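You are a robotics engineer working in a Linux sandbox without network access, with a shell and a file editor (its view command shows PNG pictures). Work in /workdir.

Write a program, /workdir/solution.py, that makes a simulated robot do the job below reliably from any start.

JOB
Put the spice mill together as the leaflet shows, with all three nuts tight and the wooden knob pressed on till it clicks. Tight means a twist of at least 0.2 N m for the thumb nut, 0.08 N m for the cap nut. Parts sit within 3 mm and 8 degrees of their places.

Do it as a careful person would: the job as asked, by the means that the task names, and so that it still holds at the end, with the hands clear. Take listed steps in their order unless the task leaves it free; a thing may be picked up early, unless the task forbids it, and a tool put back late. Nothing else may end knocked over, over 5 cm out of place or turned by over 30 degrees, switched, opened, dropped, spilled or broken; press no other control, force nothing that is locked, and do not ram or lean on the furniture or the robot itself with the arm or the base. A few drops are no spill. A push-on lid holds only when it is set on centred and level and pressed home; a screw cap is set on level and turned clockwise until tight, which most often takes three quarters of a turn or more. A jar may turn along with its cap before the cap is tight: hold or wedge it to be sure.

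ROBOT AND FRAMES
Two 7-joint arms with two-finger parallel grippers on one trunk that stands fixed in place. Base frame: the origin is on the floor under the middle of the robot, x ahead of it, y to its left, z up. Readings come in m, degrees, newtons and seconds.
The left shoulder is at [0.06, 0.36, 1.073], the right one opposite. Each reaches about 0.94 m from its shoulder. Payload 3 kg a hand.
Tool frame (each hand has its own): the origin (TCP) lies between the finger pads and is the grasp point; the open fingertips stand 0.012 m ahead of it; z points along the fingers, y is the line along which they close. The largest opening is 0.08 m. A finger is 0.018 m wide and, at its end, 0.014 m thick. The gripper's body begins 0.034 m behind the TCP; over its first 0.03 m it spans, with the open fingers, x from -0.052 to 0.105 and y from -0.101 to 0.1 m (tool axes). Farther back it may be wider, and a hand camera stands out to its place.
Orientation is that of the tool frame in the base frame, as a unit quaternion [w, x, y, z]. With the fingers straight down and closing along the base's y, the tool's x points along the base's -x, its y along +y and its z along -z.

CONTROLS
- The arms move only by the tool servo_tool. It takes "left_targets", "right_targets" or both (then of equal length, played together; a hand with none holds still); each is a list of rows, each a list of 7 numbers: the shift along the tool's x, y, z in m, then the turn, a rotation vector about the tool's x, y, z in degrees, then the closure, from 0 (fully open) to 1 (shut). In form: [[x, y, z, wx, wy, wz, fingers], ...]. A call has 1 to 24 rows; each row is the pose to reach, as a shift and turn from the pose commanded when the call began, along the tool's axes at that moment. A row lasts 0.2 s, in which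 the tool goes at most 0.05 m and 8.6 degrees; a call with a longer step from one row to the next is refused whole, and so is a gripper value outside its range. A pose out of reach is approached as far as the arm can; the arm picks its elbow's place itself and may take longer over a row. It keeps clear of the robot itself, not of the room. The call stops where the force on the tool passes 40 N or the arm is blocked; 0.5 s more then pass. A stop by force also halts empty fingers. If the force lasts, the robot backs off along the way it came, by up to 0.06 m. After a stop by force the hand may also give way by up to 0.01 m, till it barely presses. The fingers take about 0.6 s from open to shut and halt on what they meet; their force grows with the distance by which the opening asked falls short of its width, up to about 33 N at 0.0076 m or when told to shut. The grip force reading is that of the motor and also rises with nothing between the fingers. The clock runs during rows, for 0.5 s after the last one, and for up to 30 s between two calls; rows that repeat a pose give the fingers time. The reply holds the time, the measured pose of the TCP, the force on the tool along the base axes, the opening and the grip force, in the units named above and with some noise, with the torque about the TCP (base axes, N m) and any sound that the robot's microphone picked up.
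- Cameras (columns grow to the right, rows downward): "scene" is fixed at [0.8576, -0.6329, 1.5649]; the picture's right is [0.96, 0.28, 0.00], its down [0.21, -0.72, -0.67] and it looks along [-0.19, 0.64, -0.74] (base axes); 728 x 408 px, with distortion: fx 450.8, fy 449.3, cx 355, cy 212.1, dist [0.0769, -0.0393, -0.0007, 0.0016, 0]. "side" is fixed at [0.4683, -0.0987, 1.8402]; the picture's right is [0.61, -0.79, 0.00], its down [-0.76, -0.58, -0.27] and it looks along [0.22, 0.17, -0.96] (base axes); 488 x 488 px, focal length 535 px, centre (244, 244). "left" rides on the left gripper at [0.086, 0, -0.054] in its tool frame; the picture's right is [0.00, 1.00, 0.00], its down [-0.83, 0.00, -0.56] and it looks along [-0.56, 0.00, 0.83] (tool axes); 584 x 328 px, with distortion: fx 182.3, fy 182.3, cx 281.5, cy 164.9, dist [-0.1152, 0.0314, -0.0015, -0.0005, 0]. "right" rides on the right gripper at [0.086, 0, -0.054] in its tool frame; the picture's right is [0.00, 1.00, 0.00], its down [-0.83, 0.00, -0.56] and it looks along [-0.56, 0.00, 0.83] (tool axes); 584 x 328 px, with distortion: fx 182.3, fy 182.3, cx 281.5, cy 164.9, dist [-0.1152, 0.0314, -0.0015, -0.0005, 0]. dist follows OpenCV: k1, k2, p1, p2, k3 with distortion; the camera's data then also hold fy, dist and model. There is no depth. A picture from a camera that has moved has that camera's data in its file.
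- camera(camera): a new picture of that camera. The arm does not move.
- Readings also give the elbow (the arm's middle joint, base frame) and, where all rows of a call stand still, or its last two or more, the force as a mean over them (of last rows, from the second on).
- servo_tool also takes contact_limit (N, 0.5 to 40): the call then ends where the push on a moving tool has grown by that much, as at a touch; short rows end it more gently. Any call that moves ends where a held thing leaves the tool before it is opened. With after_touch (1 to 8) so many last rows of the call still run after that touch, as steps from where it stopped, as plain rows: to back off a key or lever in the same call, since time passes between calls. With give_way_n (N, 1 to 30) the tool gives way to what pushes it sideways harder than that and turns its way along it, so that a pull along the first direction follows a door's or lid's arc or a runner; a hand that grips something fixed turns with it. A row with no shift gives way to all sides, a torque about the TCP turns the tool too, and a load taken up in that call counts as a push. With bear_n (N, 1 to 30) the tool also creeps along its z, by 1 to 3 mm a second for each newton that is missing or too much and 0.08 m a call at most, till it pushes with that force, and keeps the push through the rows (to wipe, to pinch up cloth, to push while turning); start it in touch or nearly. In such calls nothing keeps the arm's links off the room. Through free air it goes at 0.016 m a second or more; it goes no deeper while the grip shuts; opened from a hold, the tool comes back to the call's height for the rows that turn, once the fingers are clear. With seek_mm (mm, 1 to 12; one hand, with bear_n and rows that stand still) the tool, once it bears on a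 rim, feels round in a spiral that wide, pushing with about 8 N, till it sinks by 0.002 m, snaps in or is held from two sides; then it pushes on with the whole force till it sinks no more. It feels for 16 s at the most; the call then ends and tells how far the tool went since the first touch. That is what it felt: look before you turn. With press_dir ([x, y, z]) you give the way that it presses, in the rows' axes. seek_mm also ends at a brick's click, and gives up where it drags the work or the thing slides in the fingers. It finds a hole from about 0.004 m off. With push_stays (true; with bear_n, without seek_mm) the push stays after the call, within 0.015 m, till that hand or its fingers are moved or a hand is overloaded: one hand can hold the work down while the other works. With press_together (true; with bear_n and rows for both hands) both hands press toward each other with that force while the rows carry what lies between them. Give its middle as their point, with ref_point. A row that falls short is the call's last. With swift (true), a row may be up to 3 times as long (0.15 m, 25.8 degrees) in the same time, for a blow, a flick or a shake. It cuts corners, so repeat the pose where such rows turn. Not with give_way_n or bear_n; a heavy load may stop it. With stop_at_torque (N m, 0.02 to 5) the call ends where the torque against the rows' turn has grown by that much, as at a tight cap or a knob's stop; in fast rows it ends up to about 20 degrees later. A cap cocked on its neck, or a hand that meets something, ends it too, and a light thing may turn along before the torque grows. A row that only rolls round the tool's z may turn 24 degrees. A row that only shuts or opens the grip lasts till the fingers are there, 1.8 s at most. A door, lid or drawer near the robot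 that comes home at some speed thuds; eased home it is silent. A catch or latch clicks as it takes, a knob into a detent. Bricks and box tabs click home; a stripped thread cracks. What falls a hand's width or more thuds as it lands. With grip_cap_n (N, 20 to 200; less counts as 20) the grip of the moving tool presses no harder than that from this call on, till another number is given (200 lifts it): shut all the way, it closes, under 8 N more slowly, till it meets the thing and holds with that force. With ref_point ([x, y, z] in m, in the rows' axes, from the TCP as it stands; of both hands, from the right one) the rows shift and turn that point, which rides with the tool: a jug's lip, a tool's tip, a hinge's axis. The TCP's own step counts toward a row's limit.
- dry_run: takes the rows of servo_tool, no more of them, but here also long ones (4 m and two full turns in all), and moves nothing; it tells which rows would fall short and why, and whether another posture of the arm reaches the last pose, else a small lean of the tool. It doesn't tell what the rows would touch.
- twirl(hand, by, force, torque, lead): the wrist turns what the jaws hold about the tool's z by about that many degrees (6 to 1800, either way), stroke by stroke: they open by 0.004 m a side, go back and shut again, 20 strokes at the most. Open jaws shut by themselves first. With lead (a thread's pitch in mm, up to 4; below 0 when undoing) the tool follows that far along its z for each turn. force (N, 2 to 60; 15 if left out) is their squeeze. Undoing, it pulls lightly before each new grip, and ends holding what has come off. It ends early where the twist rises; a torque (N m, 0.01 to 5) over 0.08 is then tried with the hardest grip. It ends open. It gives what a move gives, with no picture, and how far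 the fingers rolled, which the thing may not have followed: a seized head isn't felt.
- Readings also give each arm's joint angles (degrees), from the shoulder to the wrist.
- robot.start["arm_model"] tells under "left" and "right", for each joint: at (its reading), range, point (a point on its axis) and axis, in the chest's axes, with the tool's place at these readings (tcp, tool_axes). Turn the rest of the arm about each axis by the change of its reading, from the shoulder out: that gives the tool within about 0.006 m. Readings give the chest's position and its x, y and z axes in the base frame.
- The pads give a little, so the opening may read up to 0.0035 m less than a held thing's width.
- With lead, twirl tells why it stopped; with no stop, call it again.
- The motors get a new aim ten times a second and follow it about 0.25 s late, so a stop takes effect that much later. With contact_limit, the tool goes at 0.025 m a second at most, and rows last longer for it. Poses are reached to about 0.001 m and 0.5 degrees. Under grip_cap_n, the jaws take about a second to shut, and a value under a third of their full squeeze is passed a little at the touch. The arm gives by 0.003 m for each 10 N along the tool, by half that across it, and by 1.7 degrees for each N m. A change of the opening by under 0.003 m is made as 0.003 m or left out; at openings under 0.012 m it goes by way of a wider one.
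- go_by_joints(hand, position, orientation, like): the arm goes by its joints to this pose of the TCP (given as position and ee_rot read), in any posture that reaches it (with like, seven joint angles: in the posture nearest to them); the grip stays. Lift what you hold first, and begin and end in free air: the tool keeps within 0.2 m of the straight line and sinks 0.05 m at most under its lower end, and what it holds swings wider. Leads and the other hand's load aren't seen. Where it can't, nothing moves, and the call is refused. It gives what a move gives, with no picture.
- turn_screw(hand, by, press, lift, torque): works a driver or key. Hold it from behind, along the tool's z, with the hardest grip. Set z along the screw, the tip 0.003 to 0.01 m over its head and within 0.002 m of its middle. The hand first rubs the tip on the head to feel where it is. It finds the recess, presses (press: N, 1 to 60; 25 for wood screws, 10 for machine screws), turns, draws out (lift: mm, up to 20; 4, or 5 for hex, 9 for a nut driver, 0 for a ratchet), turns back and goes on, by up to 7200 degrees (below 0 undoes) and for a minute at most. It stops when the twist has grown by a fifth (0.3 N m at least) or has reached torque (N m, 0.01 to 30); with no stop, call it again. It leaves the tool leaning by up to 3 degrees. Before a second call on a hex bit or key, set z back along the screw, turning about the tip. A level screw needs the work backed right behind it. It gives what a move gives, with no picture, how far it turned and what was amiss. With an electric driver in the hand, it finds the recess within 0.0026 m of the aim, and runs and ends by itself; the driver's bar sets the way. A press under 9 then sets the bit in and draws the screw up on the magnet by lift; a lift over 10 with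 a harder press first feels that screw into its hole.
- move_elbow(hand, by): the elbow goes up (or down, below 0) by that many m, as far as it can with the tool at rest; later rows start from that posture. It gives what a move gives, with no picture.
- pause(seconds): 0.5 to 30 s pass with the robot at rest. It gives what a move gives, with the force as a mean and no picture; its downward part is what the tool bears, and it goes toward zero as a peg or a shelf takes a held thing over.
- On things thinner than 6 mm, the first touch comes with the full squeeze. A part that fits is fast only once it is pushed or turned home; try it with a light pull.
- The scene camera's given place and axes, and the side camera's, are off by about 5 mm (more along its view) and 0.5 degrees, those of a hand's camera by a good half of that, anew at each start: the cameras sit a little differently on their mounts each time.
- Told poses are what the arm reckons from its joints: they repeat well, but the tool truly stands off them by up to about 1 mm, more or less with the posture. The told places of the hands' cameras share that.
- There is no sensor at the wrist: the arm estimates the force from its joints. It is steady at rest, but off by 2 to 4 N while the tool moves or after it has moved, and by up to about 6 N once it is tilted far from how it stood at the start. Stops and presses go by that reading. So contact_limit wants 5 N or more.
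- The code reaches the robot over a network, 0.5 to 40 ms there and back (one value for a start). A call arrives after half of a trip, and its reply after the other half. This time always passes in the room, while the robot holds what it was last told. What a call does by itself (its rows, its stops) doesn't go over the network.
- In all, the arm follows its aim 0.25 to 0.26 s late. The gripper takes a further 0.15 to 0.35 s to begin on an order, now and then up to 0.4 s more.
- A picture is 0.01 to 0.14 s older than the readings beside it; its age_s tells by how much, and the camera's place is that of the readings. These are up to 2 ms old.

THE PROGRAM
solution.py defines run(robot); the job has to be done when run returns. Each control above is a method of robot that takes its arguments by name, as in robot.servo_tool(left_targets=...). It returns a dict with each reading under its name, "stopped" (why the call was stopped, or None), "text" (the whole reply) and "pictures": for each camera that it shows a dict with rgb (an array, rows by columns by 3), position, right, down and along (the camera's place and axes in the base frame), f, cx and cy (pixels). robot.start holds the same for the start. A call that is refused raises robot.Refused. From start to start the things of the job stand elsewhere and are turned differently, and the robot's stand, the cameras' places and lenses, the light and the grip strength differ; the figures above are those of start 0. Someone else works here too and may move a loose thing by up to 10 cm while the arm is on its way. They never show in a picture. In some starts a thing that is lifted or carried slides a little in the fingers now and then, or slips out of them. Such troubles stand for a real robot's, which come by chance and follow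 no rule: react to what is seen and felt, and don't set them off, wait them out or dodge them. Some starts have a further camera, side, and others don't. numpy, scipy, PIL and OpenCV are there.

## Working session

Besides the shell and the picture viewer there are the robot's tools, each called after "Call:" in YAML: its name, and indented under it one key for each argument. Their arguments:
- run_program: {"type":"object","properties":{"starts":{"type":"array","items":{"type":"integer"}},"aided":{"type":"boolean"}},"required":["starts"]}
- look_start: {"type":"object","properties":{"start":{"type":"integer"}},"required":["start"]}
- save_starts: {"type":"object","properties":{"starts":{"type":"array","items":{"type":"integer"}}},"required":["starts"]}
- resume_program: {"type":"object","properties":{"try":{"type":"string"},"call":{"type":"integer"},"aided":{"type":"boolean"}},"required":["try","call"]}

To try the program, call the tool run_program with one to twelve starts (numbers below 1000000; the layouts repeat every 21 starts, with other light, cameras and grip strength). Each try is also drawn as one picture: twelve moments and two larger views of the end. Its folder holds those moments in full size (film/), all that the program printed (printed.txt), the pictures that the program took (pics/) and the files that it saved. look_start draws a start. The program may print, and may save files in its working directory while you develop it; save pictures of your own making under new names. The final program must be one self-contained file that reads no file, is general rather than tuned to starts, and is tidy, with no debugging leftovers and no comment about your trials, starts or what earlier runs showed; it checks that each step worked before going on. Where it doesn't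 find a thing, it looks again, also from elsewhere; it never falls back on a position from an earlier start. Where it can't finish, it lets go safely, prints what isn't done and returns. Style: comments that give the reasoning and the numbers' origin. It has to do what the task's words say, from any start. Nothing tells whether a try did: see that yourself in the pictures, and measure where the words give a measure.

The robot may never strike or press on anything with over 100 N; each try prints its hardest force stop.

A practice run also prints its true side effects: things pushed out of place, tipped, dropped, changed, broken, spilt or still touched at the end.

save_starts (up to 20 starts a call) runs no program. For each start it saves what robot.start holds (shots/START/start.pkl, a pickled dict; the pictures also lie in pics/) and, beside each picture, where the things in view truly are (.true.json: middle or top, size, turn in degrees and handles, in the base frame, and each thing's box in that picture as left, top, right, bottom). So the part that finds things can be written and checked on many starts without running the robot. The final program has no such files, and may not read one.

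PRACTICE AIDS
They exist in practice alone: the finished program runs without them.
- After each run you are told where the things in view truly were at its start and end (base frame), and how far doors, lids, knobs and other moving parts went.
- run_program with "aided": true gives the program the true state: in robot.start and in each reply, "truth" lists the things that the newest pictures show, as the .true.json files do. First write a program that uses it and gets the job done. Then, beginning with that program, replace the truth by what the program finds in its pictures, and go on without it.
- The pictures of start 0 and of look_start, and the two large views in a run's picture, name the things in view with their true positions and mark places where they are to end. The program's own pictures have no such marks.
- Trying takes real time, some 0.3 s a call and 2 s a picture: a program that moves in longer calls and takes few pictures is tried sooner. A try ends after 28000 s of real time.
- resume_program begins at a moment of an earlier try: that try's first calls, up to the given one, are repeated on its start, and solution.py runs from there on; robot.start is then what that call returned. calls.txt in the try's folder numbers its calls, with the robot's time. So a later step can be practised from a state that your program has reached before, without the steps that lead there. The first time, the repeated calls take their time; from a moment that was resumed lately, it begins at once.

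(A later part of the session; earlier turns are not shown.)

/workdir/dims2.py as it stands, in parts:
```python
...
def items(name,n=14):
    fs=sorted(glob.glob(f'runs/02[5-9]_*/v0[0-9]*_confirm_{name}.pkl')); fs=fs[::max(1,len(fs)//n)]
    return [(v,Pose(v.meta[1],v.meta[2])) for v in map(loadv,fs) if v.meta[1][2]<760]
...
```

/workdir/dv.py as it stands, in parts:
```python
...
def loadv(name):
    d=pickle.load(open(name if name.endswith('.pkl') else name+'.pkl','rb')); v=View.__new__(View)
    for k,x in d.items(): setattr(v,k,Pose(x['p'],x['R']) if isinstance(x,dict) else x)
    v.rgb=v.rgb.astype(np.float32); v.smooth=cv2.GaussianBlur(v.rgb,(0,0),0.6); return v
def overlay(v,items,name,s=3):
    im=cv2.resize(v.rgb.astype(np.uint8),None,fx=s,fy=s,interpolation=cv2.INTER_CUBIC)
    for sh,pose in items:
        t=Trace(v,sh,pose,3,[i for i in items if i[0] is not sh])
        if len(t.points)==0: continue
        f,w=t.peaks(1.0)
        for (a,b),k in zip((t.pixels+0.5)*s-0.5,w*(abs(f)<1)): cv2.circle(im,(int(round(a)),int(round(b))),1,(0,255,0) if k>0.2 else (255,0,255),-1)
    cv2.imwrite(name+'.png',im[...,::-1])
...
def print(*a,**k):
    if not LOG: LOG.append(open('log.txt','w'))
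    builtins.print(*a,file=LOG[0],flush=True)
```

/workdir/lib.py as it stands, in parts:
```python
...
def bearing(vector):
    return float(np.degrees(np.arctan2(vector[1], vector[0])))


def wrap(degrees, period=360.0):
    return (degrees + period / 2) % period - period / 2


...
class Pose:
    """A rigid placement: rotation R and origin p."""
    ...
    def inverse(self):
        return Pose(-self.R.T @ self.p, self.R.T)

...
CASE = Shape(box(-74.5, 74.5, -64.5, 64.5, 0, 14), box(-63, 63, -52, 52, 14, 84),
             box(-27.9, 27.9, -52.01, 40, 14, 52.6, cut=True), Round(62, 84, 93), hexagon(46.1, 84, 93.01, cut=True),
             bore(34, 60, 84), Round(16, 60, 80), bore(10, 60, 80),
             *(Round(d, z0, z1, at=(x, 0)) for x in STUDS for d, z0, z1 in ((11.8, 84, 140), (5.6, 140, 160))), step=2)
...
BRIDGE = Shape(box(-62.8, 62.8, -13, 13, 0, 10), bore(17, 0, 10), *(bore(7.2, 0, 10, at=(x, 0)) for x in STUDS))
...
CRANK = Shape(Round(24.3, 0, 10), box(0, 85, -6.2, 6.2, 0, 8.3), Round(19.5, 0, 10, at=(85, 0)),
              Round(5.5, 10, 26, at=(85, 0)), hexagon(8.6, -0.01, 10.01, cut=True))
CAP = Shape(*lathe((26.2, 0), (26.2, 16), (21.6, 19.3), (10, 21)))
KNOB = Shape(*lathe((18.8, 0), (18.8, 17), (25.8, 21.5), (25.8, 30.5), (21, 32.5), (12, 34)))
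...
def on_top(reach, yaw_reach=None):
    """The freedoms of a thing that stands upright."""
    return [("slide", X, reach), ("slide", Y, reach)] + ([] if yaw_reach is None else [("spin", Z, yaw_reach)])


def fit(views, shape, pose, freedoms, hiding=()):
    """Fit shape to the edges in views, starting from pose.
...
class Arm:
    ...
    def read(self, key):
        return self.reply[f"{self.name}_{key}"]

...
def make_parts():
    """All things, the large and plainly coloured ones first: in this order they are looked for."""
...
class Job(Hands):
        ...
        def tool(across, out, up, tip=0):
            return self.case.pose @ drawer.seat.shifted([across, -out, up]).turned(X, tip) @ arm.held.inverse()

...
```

```bash
cd /workdir && for d in runs/042*; do grep -h -A1 "^MISHAP" $d/log.txt | grep -v "^setback\|^--" | sed -E "s/F=\[[^]]*\] Mz=[-0-9.]* //; s/MISHAP Mishap//" | cut -c1-150 | sed "s|^|${d#runs/042_start} |"; done; echo; for d in runs/04[012]*; do echo -n "${d#runs/04}: "; tail -n 16 $d/log.txt | grep -E "^ +aim -?[0-9]|truth crank" | sed -E 's/ *truth crank.*in case/|/' | tr -s ' \n' ' '; echo; done | grep "|"
```

```text
159 ('the right arm was held up on its way, or lost its load') ['t=392 p=[698.7 232.6 857.3] w=0.0 g=26.2  the held thing left the tool; the commanded pos
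159     truth cone [632. 251. 740.] tilt 180 | in case [-172.8 -100.2    0. ] -174
159 ('not found: cone') ['t=526 p=[635.3 111.5 918.7] w=79.9 g=0.1  ']
159 ('the left arm was held up on its way, or lost its load') ['t=696 p=[616.1 258.5 826.3] w=0.0 g=26.6  the held thing left the tool; the commanded pose
159     truth cone [566. 282. 740.] tilt 2 | in case [-213.7 -160.5    0. ] 170
159 ('the second thumb nut was held up or lost') ['t=1039 p=[ 798.  -294.3  784.1] w=0.0 g=24.7  the held thing left the tool; the commanded pose  ']
159     truth thumb nut [750. 145. 896.] tilt 0 | in case [-49.6  -0.2 156. ] 41
159 ('the left arm was held up on its way, or lost its load') ["t=2053 p=[671.1 -74.  925.6] w=0.0 g=24.4  the held thing left the tool; the commanded pos
159     truth knob [673. -74. 740.] tilt 0 | in case [ 154.8 -109.6    0. ] 8
166 ('the left arm fell short') ["t=137 p=[651.2 142.5 963.2] w=59.6 g=33.2  {'left hand out of reach, approached as far as the arm can': 'row 1 (row 1: j
166     truth drawer [657.7 142.7 933. ] tilt 1 | in case [-96.1 -62.5 193. ] -16
168 ('the drawer is not where it was') ['t=95 p=[624.5 231.3 818.4] w=75.0 g=0.1  ']
170 ('the drawer is not where it was') ['t=96 p=[617.7 253.5 818. ] w=75.2 g=0.1  ']
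170 ('the left arm was held up on its way, or lost its load') ['t=945 p=[ 691.  -127.3  811.5] w=0.0 g=26.8  the held thing left the tool; the commanded p
170     truth spacer [ 687. -138.  740.] tilt 0 | in case [243.1   6.3   0. ] -20
171 ('the left arm was held up on its way, or lost its load') ['t=374 p=[773.9 361.9 833.5] w=0.0 g=33.7  the held thing left the tool; the commanded pose
171     truth hopper [841. 372. 740.] tilt 0 | in case [-317.1   16.5    0. ] -5
171 ('the right arm was held up on its way, or lost its load') ['t=684 p=[ 739.2 -210.2  814.1] w=0.0 g=33.5  the held thing left the tool; the commanded 
171     truth thumb nut [755. 119. 896.] tilt 0 | in case [-50.4  -1.1 156. ] 45
172 ('the crank is not where it was') ['t=127 p=[667.9 -80.7 816. ] w=21.6 g=0.0  ']
173 ('the crank was held up or lost') ['t=131 p=[587.6 -26.7 781.5] w=0.0 g=31.1  the held thing left the tool; the commanded pose  ']
173     truth crank [587.4 -27.5 740. ] tilt 0 | in case [   1.  -182.4    0. ] -19
173 ('the right arm was held up on its way, or lost its load') ["t=1139 p=[639.6 -69.2 946.4] w=0.0 g=31.5  the held thing left the tool; the commanded po
173     truth crank [644.   51.2 735. ] tilt 93 | in case [-42.8 -95.   -5. ] -68
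176 ('the left arm was held up on its way, or lost its load') ['t=224 p=[766.3 352.7 830.6] w=0.0 g=18.0  the held thing left the tool; the commanded pose
176     truth cone [773. 345. 740.] tilt 0 | in case [-272.4  -16.1    0. ] 19

0_start138:  aim 0.36 | [ 0.6 1.1 169. ] -1 
0_start145:  aim -0.09 | [-8.0e-01 1.0e-01 1.7e+02] -1 
0_start147:  aim 0.73 | [ 0.2 -0.5 170. ] -1 
0_start148:  aim 0.55 | [-9.0e-01 -1.0e-01 1.7e+02] -1 
0_start149:  aim -0.68 | [ 1.00e-01 -3.00e-01 1.69e+02] 1 
0_start150:  aim -0.51 | [ -0.8 1.4 170. ] -1 
0_start151:  aim 0.89 | [ -0. 1. 169.] -2 
0_start153:  aim -2.99 aim 3.11 aim -1.7 | [ -1. -1.2 170. ] 2 
0_start154:  aim -3.81 aim 2.15 aim -0.35 | [ -1. 0.7 170. ] 0 
0_start155:  aim -0.44 | [ 4.00e-01 -1.00e-01 1.69e+02] 0 
1_start156:  aim -0.03 | [ -0.2 0. 169. ] -1 
1_start157:  aim -2.34 aim 2.46 aim -0.86 | [ -0.2 0. 169. ] -1 
1_start158:  aim 0.65 | [ -0. 1.2 170. ] -1 
1_start160:  aim 0.84 | [ -0.9 1.5 170. ] -1 
1_start161:  aim 0.99 | [ -0.9 0.6 170. ] -1 
1_start163:  aim 0.75 | [ -0.8 0.8 170. ] -1 
1_start164:  aim 2.92 aim 0.45 | [ -2. 0.7 170. ] 1 
1_start165:  aim 1.49 aim -1.14 | [-1.8e+00 1.0e-01 1.7e+02] 2 
1_start167:  aim -0.93 | [ 0.4 2.1 170. ] 0 
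2_start159:  aim -0.67 | [ -0.6 -0.5 170. ] 0 
2_start162:  aim -0.92 | [ -0.4 0.9 170. ] 0 
2_start166:  aim 0.42 | [1.00e-01 3.00e-01 1.69e+02] -1 
2_start168:  aim 2.6 aim -0.11 | [ 1. 0.7 169. ] -1 
2_start169:  aim 3.09 aim -0.05 | [ -2.9 -0.7 170. ] 1 
2_start170:  aim 1.22 | [ 0.5 0.3 170. ] -2 
2_start171:  aim -1.1 | [ -0.5 -0.3 169. ] 0 
2_start172:  aim 0.73 | [ -1.4 -0. 170. ] -2 
2_start173:  aim -0.9 | [ -0.8 0.8 169. ] 0 
2_start174:  aim -1.68 aim -0.43 | [1.00e-01 1.20e+00 1.69e+02] -3 
2_start175:  aim 1.22 | [1.00e-01 2.00e-01 1.69e+02] -1 
2_start176:  aim 2.02 aim 0.21 | [ -1.6 -1.1 170. ] 0 
```

View /workdir/runs/042_start174/film.png

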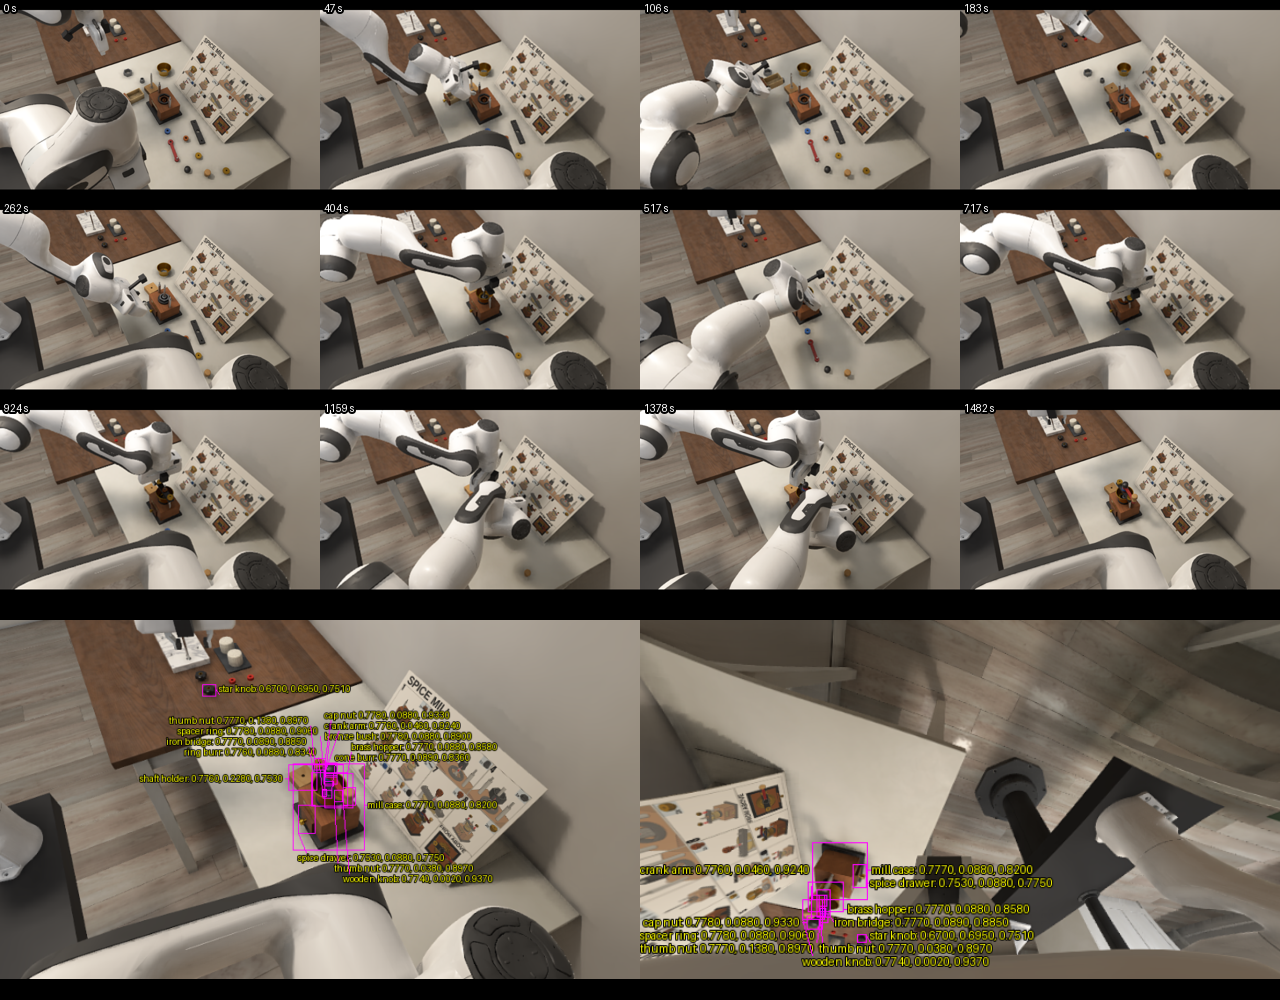

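```bash
cd /workdir && ls runs/042_start174 | grep -v pkl; cat > t43.py <<'EOF'
import sys,glob
exec(open('lib.py').read()); exec(open('dv.py').read().split('import builtins')[0])
P=make_parts()
TR={168:.1,169:.3,170:-2.3,171:.2,172:-2.4,173:.1,174:-3,175:-1,176:-1.5,159:-.3,162:.7,166:-.5}
for s,t in TR.items():
    d=f'runs/042_start{s}'; f=sorted(glob.glob(d+'/v*_confirm_crank.pkl'))[-1]; v=loadv(f); K=Pose(v.meta[1],v.meta[2])
    m=loadv(sorted(glob.glob(d+'/v*_sight_knob.pkl'))[-1]).meta; C=Pose(m[3],m[4])
    hid=[(P[n].shape,C@P[n].seat) for n in('hopper','bridge','thumb nut','second thumb nut','spacer','cap nut')]+[(CRANK,K),(KNOB,K@Pose([85,0,10]))]
    C,qc=fit([v],CASE,C,on_top(3,1.5),hid)
    k,q=fit([v],KNOB,K@Pose([85,0,8]),on_top(3))
    c,q2=fit([v],CAP,C@P['cap nut'].seat,on_top(2))
    b,q3=fit([v],BRIDGE,C@P['bridge'].seat,on_top(1.5,2),hid[2:])
    print(s,'true',t,'crank',round(wrap(K.yaw-C.yaw)*1.48,1),'knob',C.inverse()(k.p)[:2].round(1),round(q,2),'cap',C.inverse()(c.p)[:2].round(1),round(q2,2),'bridge',C.inverse()(b.p)[:2].round(1),round(wrap(b.yaw-C.yaw),1),round(q3,2),'qc',round(qc,2),'view',round(wrap(bearing(v.tool.R[:,0])-C.yaw)))
    if s==174: overlay(v,[(CASE,C),(CRANK,K),(KNOB,k)],'o',2)
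EOF
python3 t43.py
```

```text
calls.txt
film
film.png
log.txt
pics
printed.txt
solution.py
168 true 0.1 crank 0.2 knob [85.9 -0.1] 0.89 cap [-0.3  0.1] 0.83 bridge [-0.3  0.4] -0.1 0.77 qc 0.94 view 100
169 true 0.3 crank 0.1 knob [82.6 -0. ] 0.86 cap [-4.1 -1.8] 0.89 bridge [-1.7 -0.9] 0.3 0.9 qc 0.95 view 90
170 true -2.3 crank -1.8 knob [85.5 -2.6] 0.83 cap [-0.4  0.7] 0.87 bridge [0.1 0.4] 0.0 0.87 qc 0.89 view 109
171 true 0.2 crank 1.6 knob [86.   1.7] 0.88 cap [-0.  -0.5] 0.86 bridge [1.7 0.5] 0.2 0.8 qc 0.98 view 112
172 true -2.4 crank -1.1 knob [85.4 -1.1] 0.82 cap [-2.4 -0.9] 0.8 bridge [-0.6  0.3] -0.1 0.81 qc 0.94 view 69
173 true 0.1 crank 1.3 knob [87.2  1.5] 0.79 cap [0. 0.] 0.0 bridge [ 1.4 -2.9] 4.2 0.72 qc 0.97 view 51
174 true -3 crank 0.6 knob [89.4  1.7] 0.53 cap [-0.2  1. ] 0.82 bridge [-0.1  0.4] 0.2 0.75 qc 0.95 view 90
175 true -1 crank -2.0 knob [86.8 -1.6] 0.92 cap [-1.4 -0.8] 0.94 bridge [-1.2 -0.1] -0.2 0.81 qc 0.99 view 100
176 true -1.5 crank -0.3 knob [84.1 -0.4] 0.91 cap [-1.7 -0.4] 0.83 bridge [-0.2 -0.6] 0.3 0.77 qc 0.95 view 90
159 true -0.3 crank 1.0 knob [86.3  1.3] 0.74 cap [-2.4 -1.2] 0.77 bridge [-0.5 -0.5] 0.6 0.71 qc 0.92 view 91
162 true 0.7 crank 1.3 knob [84.6  0.8] 0.87 cap [-0.4  0.6] 0.9 bridge [ 1.1 -0.2] 0.8 0.84 qc 0.98 view 70
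166 true -0.5 crank -0.6 knob [87.3 -0.8] 0.83 cap [-0.9 -0.5] 0.87 bridge [-1.3 -1.1] 0.4 0.86 qc 0.95 view 69
```

View /workdir/o.png

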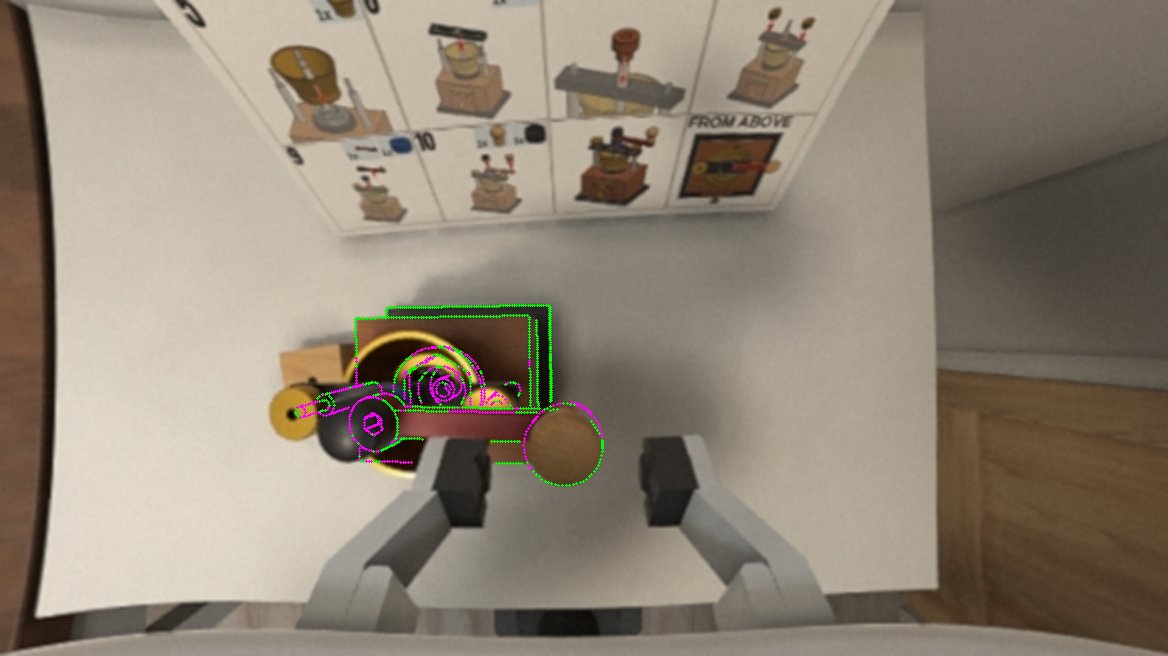

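```bash
cd /workdir && ls && wc -l src/*.py && cat mk.sh && cat y1.py && cat dv.py
```

```text
ba.py
base0.py
crop.py
crop2.py
d1.py
d2.py
d3.py
dev.py
dims.py
dims2.py
ds.py
dv.py
e1.py
e2.py
e3.py
e4.py
e5.py
e_.py
ed.py
emb.py
land.py
layouts.pkl
leaflets.pkl
lg.sh
lib.py
mk.sh
mont.py
ms.sh
o.png
o1.txt
o1b.txt
o2.png
o2.txt
o2b.txt
ov.py
pics
rect.py
rs.sh
runs
shots
sim.py
solution.py
src
src_033
src_034
src_035
src_037
src_039
src_040
src_041
src_v1
src_v2
start0
sv.py
t1.py
t10.py
t11.py
t12.py
t13.py
t14.py
t15.py
t16.py
t17.py
t18.py
t19.py
t2.py
t20.py
t21.py
t22.py
t23.py
t24.py
t25.py
t26.py
t27.py
t28.py
t29.py
t3.py
t30.py
t31.py
t32.py
t33.py
t34.py
t35.py
t36.py
t37.py
t38.py
t39.py
t4.py
t40.py
t41.py
t42.py
t43.py
t5.py
t6.py
t7.py
t8.py
t9.py
tf.py
tmp
tplan.py
tplan2.py
tv.py
x1.py
x10.py
x11.py
x12.py
x2.py
x3.py
x4.py
x5.py
x6.py
x7.py
x8.py
x9.py
xb.py
xc.py
y1.py
y2.py
y3.py
y4.py
y5.py
y6.py
   232 src/a_geom.py
    43 src/b_models.py
   203 src/c_view.py
   148 src/d_arm.py
   254 src/e_plan.py
   159 src/f_find.py
   126 src/g_bench.py
   257 src/h_eyes.py
   276 src/i_hands.py
   363 src/j_job.py
  2061 total
#!/bin/bash
cd /workdir; cat src/[a-y]_*.py > lib.py

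main=run
import os
START=int(os.getcwd().split('start')[-1]) if 'start' in os.getcwd() else -1
def run(robot):
    AIDED[0]='truth' in robot.start
    print('cwd',os.getcwd())
    try: main(robot)
    except Exception: print(traceback.format_exc())
    builtins.print(open('log.txt').read().splitlines()[-1][:300], '| mishaps', open('log.txt').read().count('MISHAP'))

# ---------- dev harness ----------
import json, pickle, time, traceback
NAMES={'mill case':('case',(0,0,0)),'spice drawer':('drawer',(0,-28,0)),'mill shaft':('shaft',(0,0,0)),'cone burr':('cone',(0,0,0)),'ring burr':('ring',(0,0,0)),
 'brass hopper':('hopper',(0,0,0)),'iron bridge':('bridge',(0,0,0)),'bronze bush':('bush',(0,0,0)),'spacer ring':('spacer',(0,0,0)),'crank arm':('crank',(-42,0,0)),
 'thumb nut':('thumb nut',(0,0,0)),'cap nut':('cap nut',(0,0,0)),'wooden knob':('knob',(0,0,0)),'shaft holder':('holder',(0,0,0)),'mill leaflet':('leaflet',(0,0,0))}
ORDER=['drawer','shaft','cone','ring','hopper','bridge','bush','thumb nut','second thumb nut','spacer','crank','cap nut','knob']
def truth(*rs):
    T={}; seen=set()
    for r in rs:
      for t in r.get('truth') or []:
        k=(t['name'],tuple(t['centre']))
        if t['name'] in NAMES and k not in seen:
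            seen.add(k); n,off=NAMES[t['name']]
            P=Pose.upright([t['centre'][0]*1000,t['centre'][1]*1000,t['foot_top_z'][0]*1000],t['yaw'])@Pose(off); P.tilt=t['tilt']; P.top=t['foot_top_z'][1]*1000; P.raw=t
            T['second '+n if n in T and n=='thumb nut' else n]=P
    return T
def show(P): return f"{P.p.round(1)} yaw {P.yaw:.1f} lean {P.lean:.1f}"
def keep(v,name):
    pickle.dump({k:(dict(p=x.p,R=x.R) if isinstance(x,Pose) else x) for k,x in v.__dict__.items() if k not in('smooth','cache','tones')}|{'rgb':v.rgb.astype(np.uint8)},open(name+'.pkl','wb'))
def loadv(name):
    d=pickle.load(open(name if name.endswith('.pkl') else name+'.pkl','rb')); v=View.__new__(View)
    for k,x in d.items(): setattr(v,k,Pose(x['p'],x['R']) if isinstance(x,dict) else x)
    v.rgb=v.rgb.astype(np.float32); v.smooth=cv2.GaussianBlur(v.rgb,(0,0),0.6); return v
def overlay(v,items,name,s=3):
    im=cv2.resize(v.rgb.astype(np.uint8),None,fx=s,fy=s,interpolation=cv2.INTER_CUBIC)
    for sh,pose in items:
        t=Trace(v,sh,pose,3,[i for i in items if i[0] is not sh])
        if len(t.points)==0: continue
        f,w=t.peaks(1.0)
        for (a,b),k in zip((t.pixels+0.5)*s-0.5,w*(abs(f)<1)): cv2.circle(im,(int(round(a)),int(round(b))),1,(0,255,0) if k>0.2 else (255,0,255),-1)
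    cv2.imwrite(name+'.png',im[...,::-1])
Arm.squeeze=property(lambda a:a.read("grasp_force")); Arm.force=property(lambda a:np.array(a.reply.get(f"{a.name}_mean force",a.read("wrist_force"))))
def state(a):
    r=a.reply; stop=(r['stopped'] or '').split(':',1)[-1][:50]
    extra={k:v for k,v in r.items() if not k.startswith(('left_','right_','chest','stop')) and k not in('t','text','pictures','truth','arm_model') and 'allow a turn' not in k}
    return f"t={r['t']:.0f} p={a.pose.p.round(1)} F={a.force.round(1)} Mz={a.read('moment')[2]:.2f} w={a.width:.1f} g={a.squeeze} {stop} {extra or ''}"
COUNT=[0]; TRUE={}
def err(job,p,pose):
    G=min((TRUE[k] for k in TRUE if k.endswith(p.name.replace('second ',''))),key=lambda G:flat(G.p-pose.p),default=None)
    return '' if G is None else f"[err {flat(G.p-pose.p):.1f} {wrap(pose.yaw-G.yaw,p.period) if p.period>10 else 0:.0f}d tilt {G.tilt}]"
def err2(p,pose):
    c=pose((p.shape.low+p.shape.high)/2); G=min((TRUE[k] for k in TRUE if k.endswith(p.name.replace('second ',''))),key=lambda G:flat(G.p-c),default=None)
    return '' if G is None else f"[err {(c-np.array(G.raw['centre'])*1000).round(1)} tilt {G.tilt}]"
def note(self,what,*x):
    COUNT[0]+=1; n=COUNT[0]
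    if what=='plan':
        p,q=x; print(f"plan {p.name} at {show(p.pose)}:",q and f"{q.arm.name} cost {q.cost:.1f} tilt {180-(p.pose@q.grip).lean:.0f}->{180-(q.goal@q.grip).lean:.0f} wind {q.arm.winding(p.pose@q.grip):.0f}->{q.arm.winding(q.goal@q.grip):.0f} goal {show(q.goal)} t={max(a.reply['t'] for a in self.arms):.0f}")
    elif what=='confirm':
        v,p,pose,q=x; print(f"  #{n} confirm {p.name} moved {(pose.p-p.pose.p)[:2].round(1)} {wrap(pose.yaw-p.pose.yaw):.1f} lean {pose.lean:.0f} q {q:.2f}"); v.meta=(p.name,pose.p,pose.R,p.pose.p,p.pose.R); keep(v,f"v{n:03d}_confirm_{p.name}")
    elif what=='sight':
        v,a,pose,q,slid,sq=x; p0=a.pose@a.held; print(f"  #{n} sight {a.load.name} moved {(pose.p-p0.p).round(1)} {wrap(pose.yaw-p0.yaw):.1f} q {q:.2f} | slid {(slid.p-p0.p).round(1)} q {sq:.2f} w={a.width:.1f}")
        v.meta=(a.load.name,p0.p,p0.R,self.case.pose.p,self.case.pose.R); keep(v,f"v{n:03d}_sight_{a.load.name}")
    elif what=='mount':
        a,case,q=x; print('mount',a.name,a.mount.p.round(2),Rotation.from_matrix(a.mount.R).as_rotvec(degrees=True).round(2),show(case),round(q,2))
    elif what=='survey':
        for i,v in enumerate(x[0]): keep(v,f"v{n:03d}_sv{i}")
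        TRUE.clear(); TRUE.update(alltruth(self.robot,'left','scene','side')); print(f"#{n} survey t={max(a.reply['t'] for a in self.arms):.0f} cpu={time.process_time():.0f}",{k:(*P.p.round().astype(int).tolist(),P.tilt) for k,P in TRUE.items() if P.tilt>5 and k!='leaflet'})
        pickle.dump({k:(P.p,P.R,P.raw) for k,P in TRUE.items()},open(f"v{n:03d}_truth.pkl",'wb'))
    elif what=='found':
        p,m,pose=x; print(f"  found {p.name} {m:.2f}",pose and show(pose)+err(self,p,pose))
    elif what=='examined':
        p,m,pose,V=x; TRUE.update(alltruth(self.robot,self.working[0].name)); print(f"  #{n} examined {p.name} {m:.2f}",pose and show(pose)+err2(p,pose))
        for i,v in enumerate(V): v.meta=(p.name,*((pose.p,pose.R) if pose else ())); keep(v,f"v{n:03d}_ex{i}")
    elif what=='inspect':
        v,p,pose,high,q=x; print(f"  #{n} inspect {p.name} high {high:.1f} lean {pose.lean:.0f} q {q:.2f}"); v.meta=(p.name,pose.p,pose.R); keep(v,f"v{n:03d}_inspect_{p.name}")
    elif what=='mishap':
        print('MISHAP',repr(x[0]),[state(a) for a in self.working]); 
        if not isinstance(x[0],(Mishap,self.robot.Refused)): print(traceback.format_exc())
        for a in self.working:
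            keep(a.look(),f"v{n:03d}_mishap_{a.name}")
            if a.load: tell(self,a.load.name,cams=(a.name,'scene','side'))
    elif what=='done':
        print('DONE',x[0][0],f"t={max(a.reply['t'] for a in self.arms):.0f}")
        if AIDED[0]: tell(self,x[0][2].name if len(x[0])>2 else 'case',*(('shaft','cone') if 'crank' in x[0][0] and 'turn' in x[0][0] else ()),cams=('scene',))
        hook(self,x[0])
    else:
        print(' ',what,*[state(i) if isinstance(i,Arm) else i.name if isinstance(i,Part) else show(i) if isinstance(i,Pose) else np.round(i,2) if isinstance(i,(float,np.ndarray)) else i for i in x])
Bench.note=note; AIDED=[False]
def hook(job,step): pass
def alltruth(robot,*cams):
    rs=[]
    for c in cams or ('scene','side'):
        try: rs.append(robot.camera(camera=c))
        except robot.Refused: pass
    return truth(*rs)
def tell(job,*names,cams=()):
    T=alltruth(job.robot,*cams)
    for n in names:
        for m in T:
            if m.endswith(n.replace('second ','')):
                P=T[m]; C=T.get('case',job.case.pose); print('    truth',m,P.p.round(1),'tilt',P.tilt,'| in case',(C.inverse()@P).p.round(1),round(wrap(P.yaw-C.yaw)))
    return T

_servo=Arm.servo
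def servo(self,rows,**o):
    ok=_servo(self,rows,**o); r=self.reply
    if self.short or 'passed' in str(r['stopped']) or 'blocked' in str(r['stopped']) or 'thud' in str(r.get('heard')):
        print('  !!',self.name,'<'.join(f.name for f in traceback.extract_stack()[-7:-1][::-1]),state(self),self.read('joint angles'))
    return ok
Arm.servo=servo
import builtins
LOG=[]
def print(*a,**k):
    if not LOG: LOG.append(open('log.txt','w'))
    builtins.print(*a,file=LOG[0],flush=True)
```

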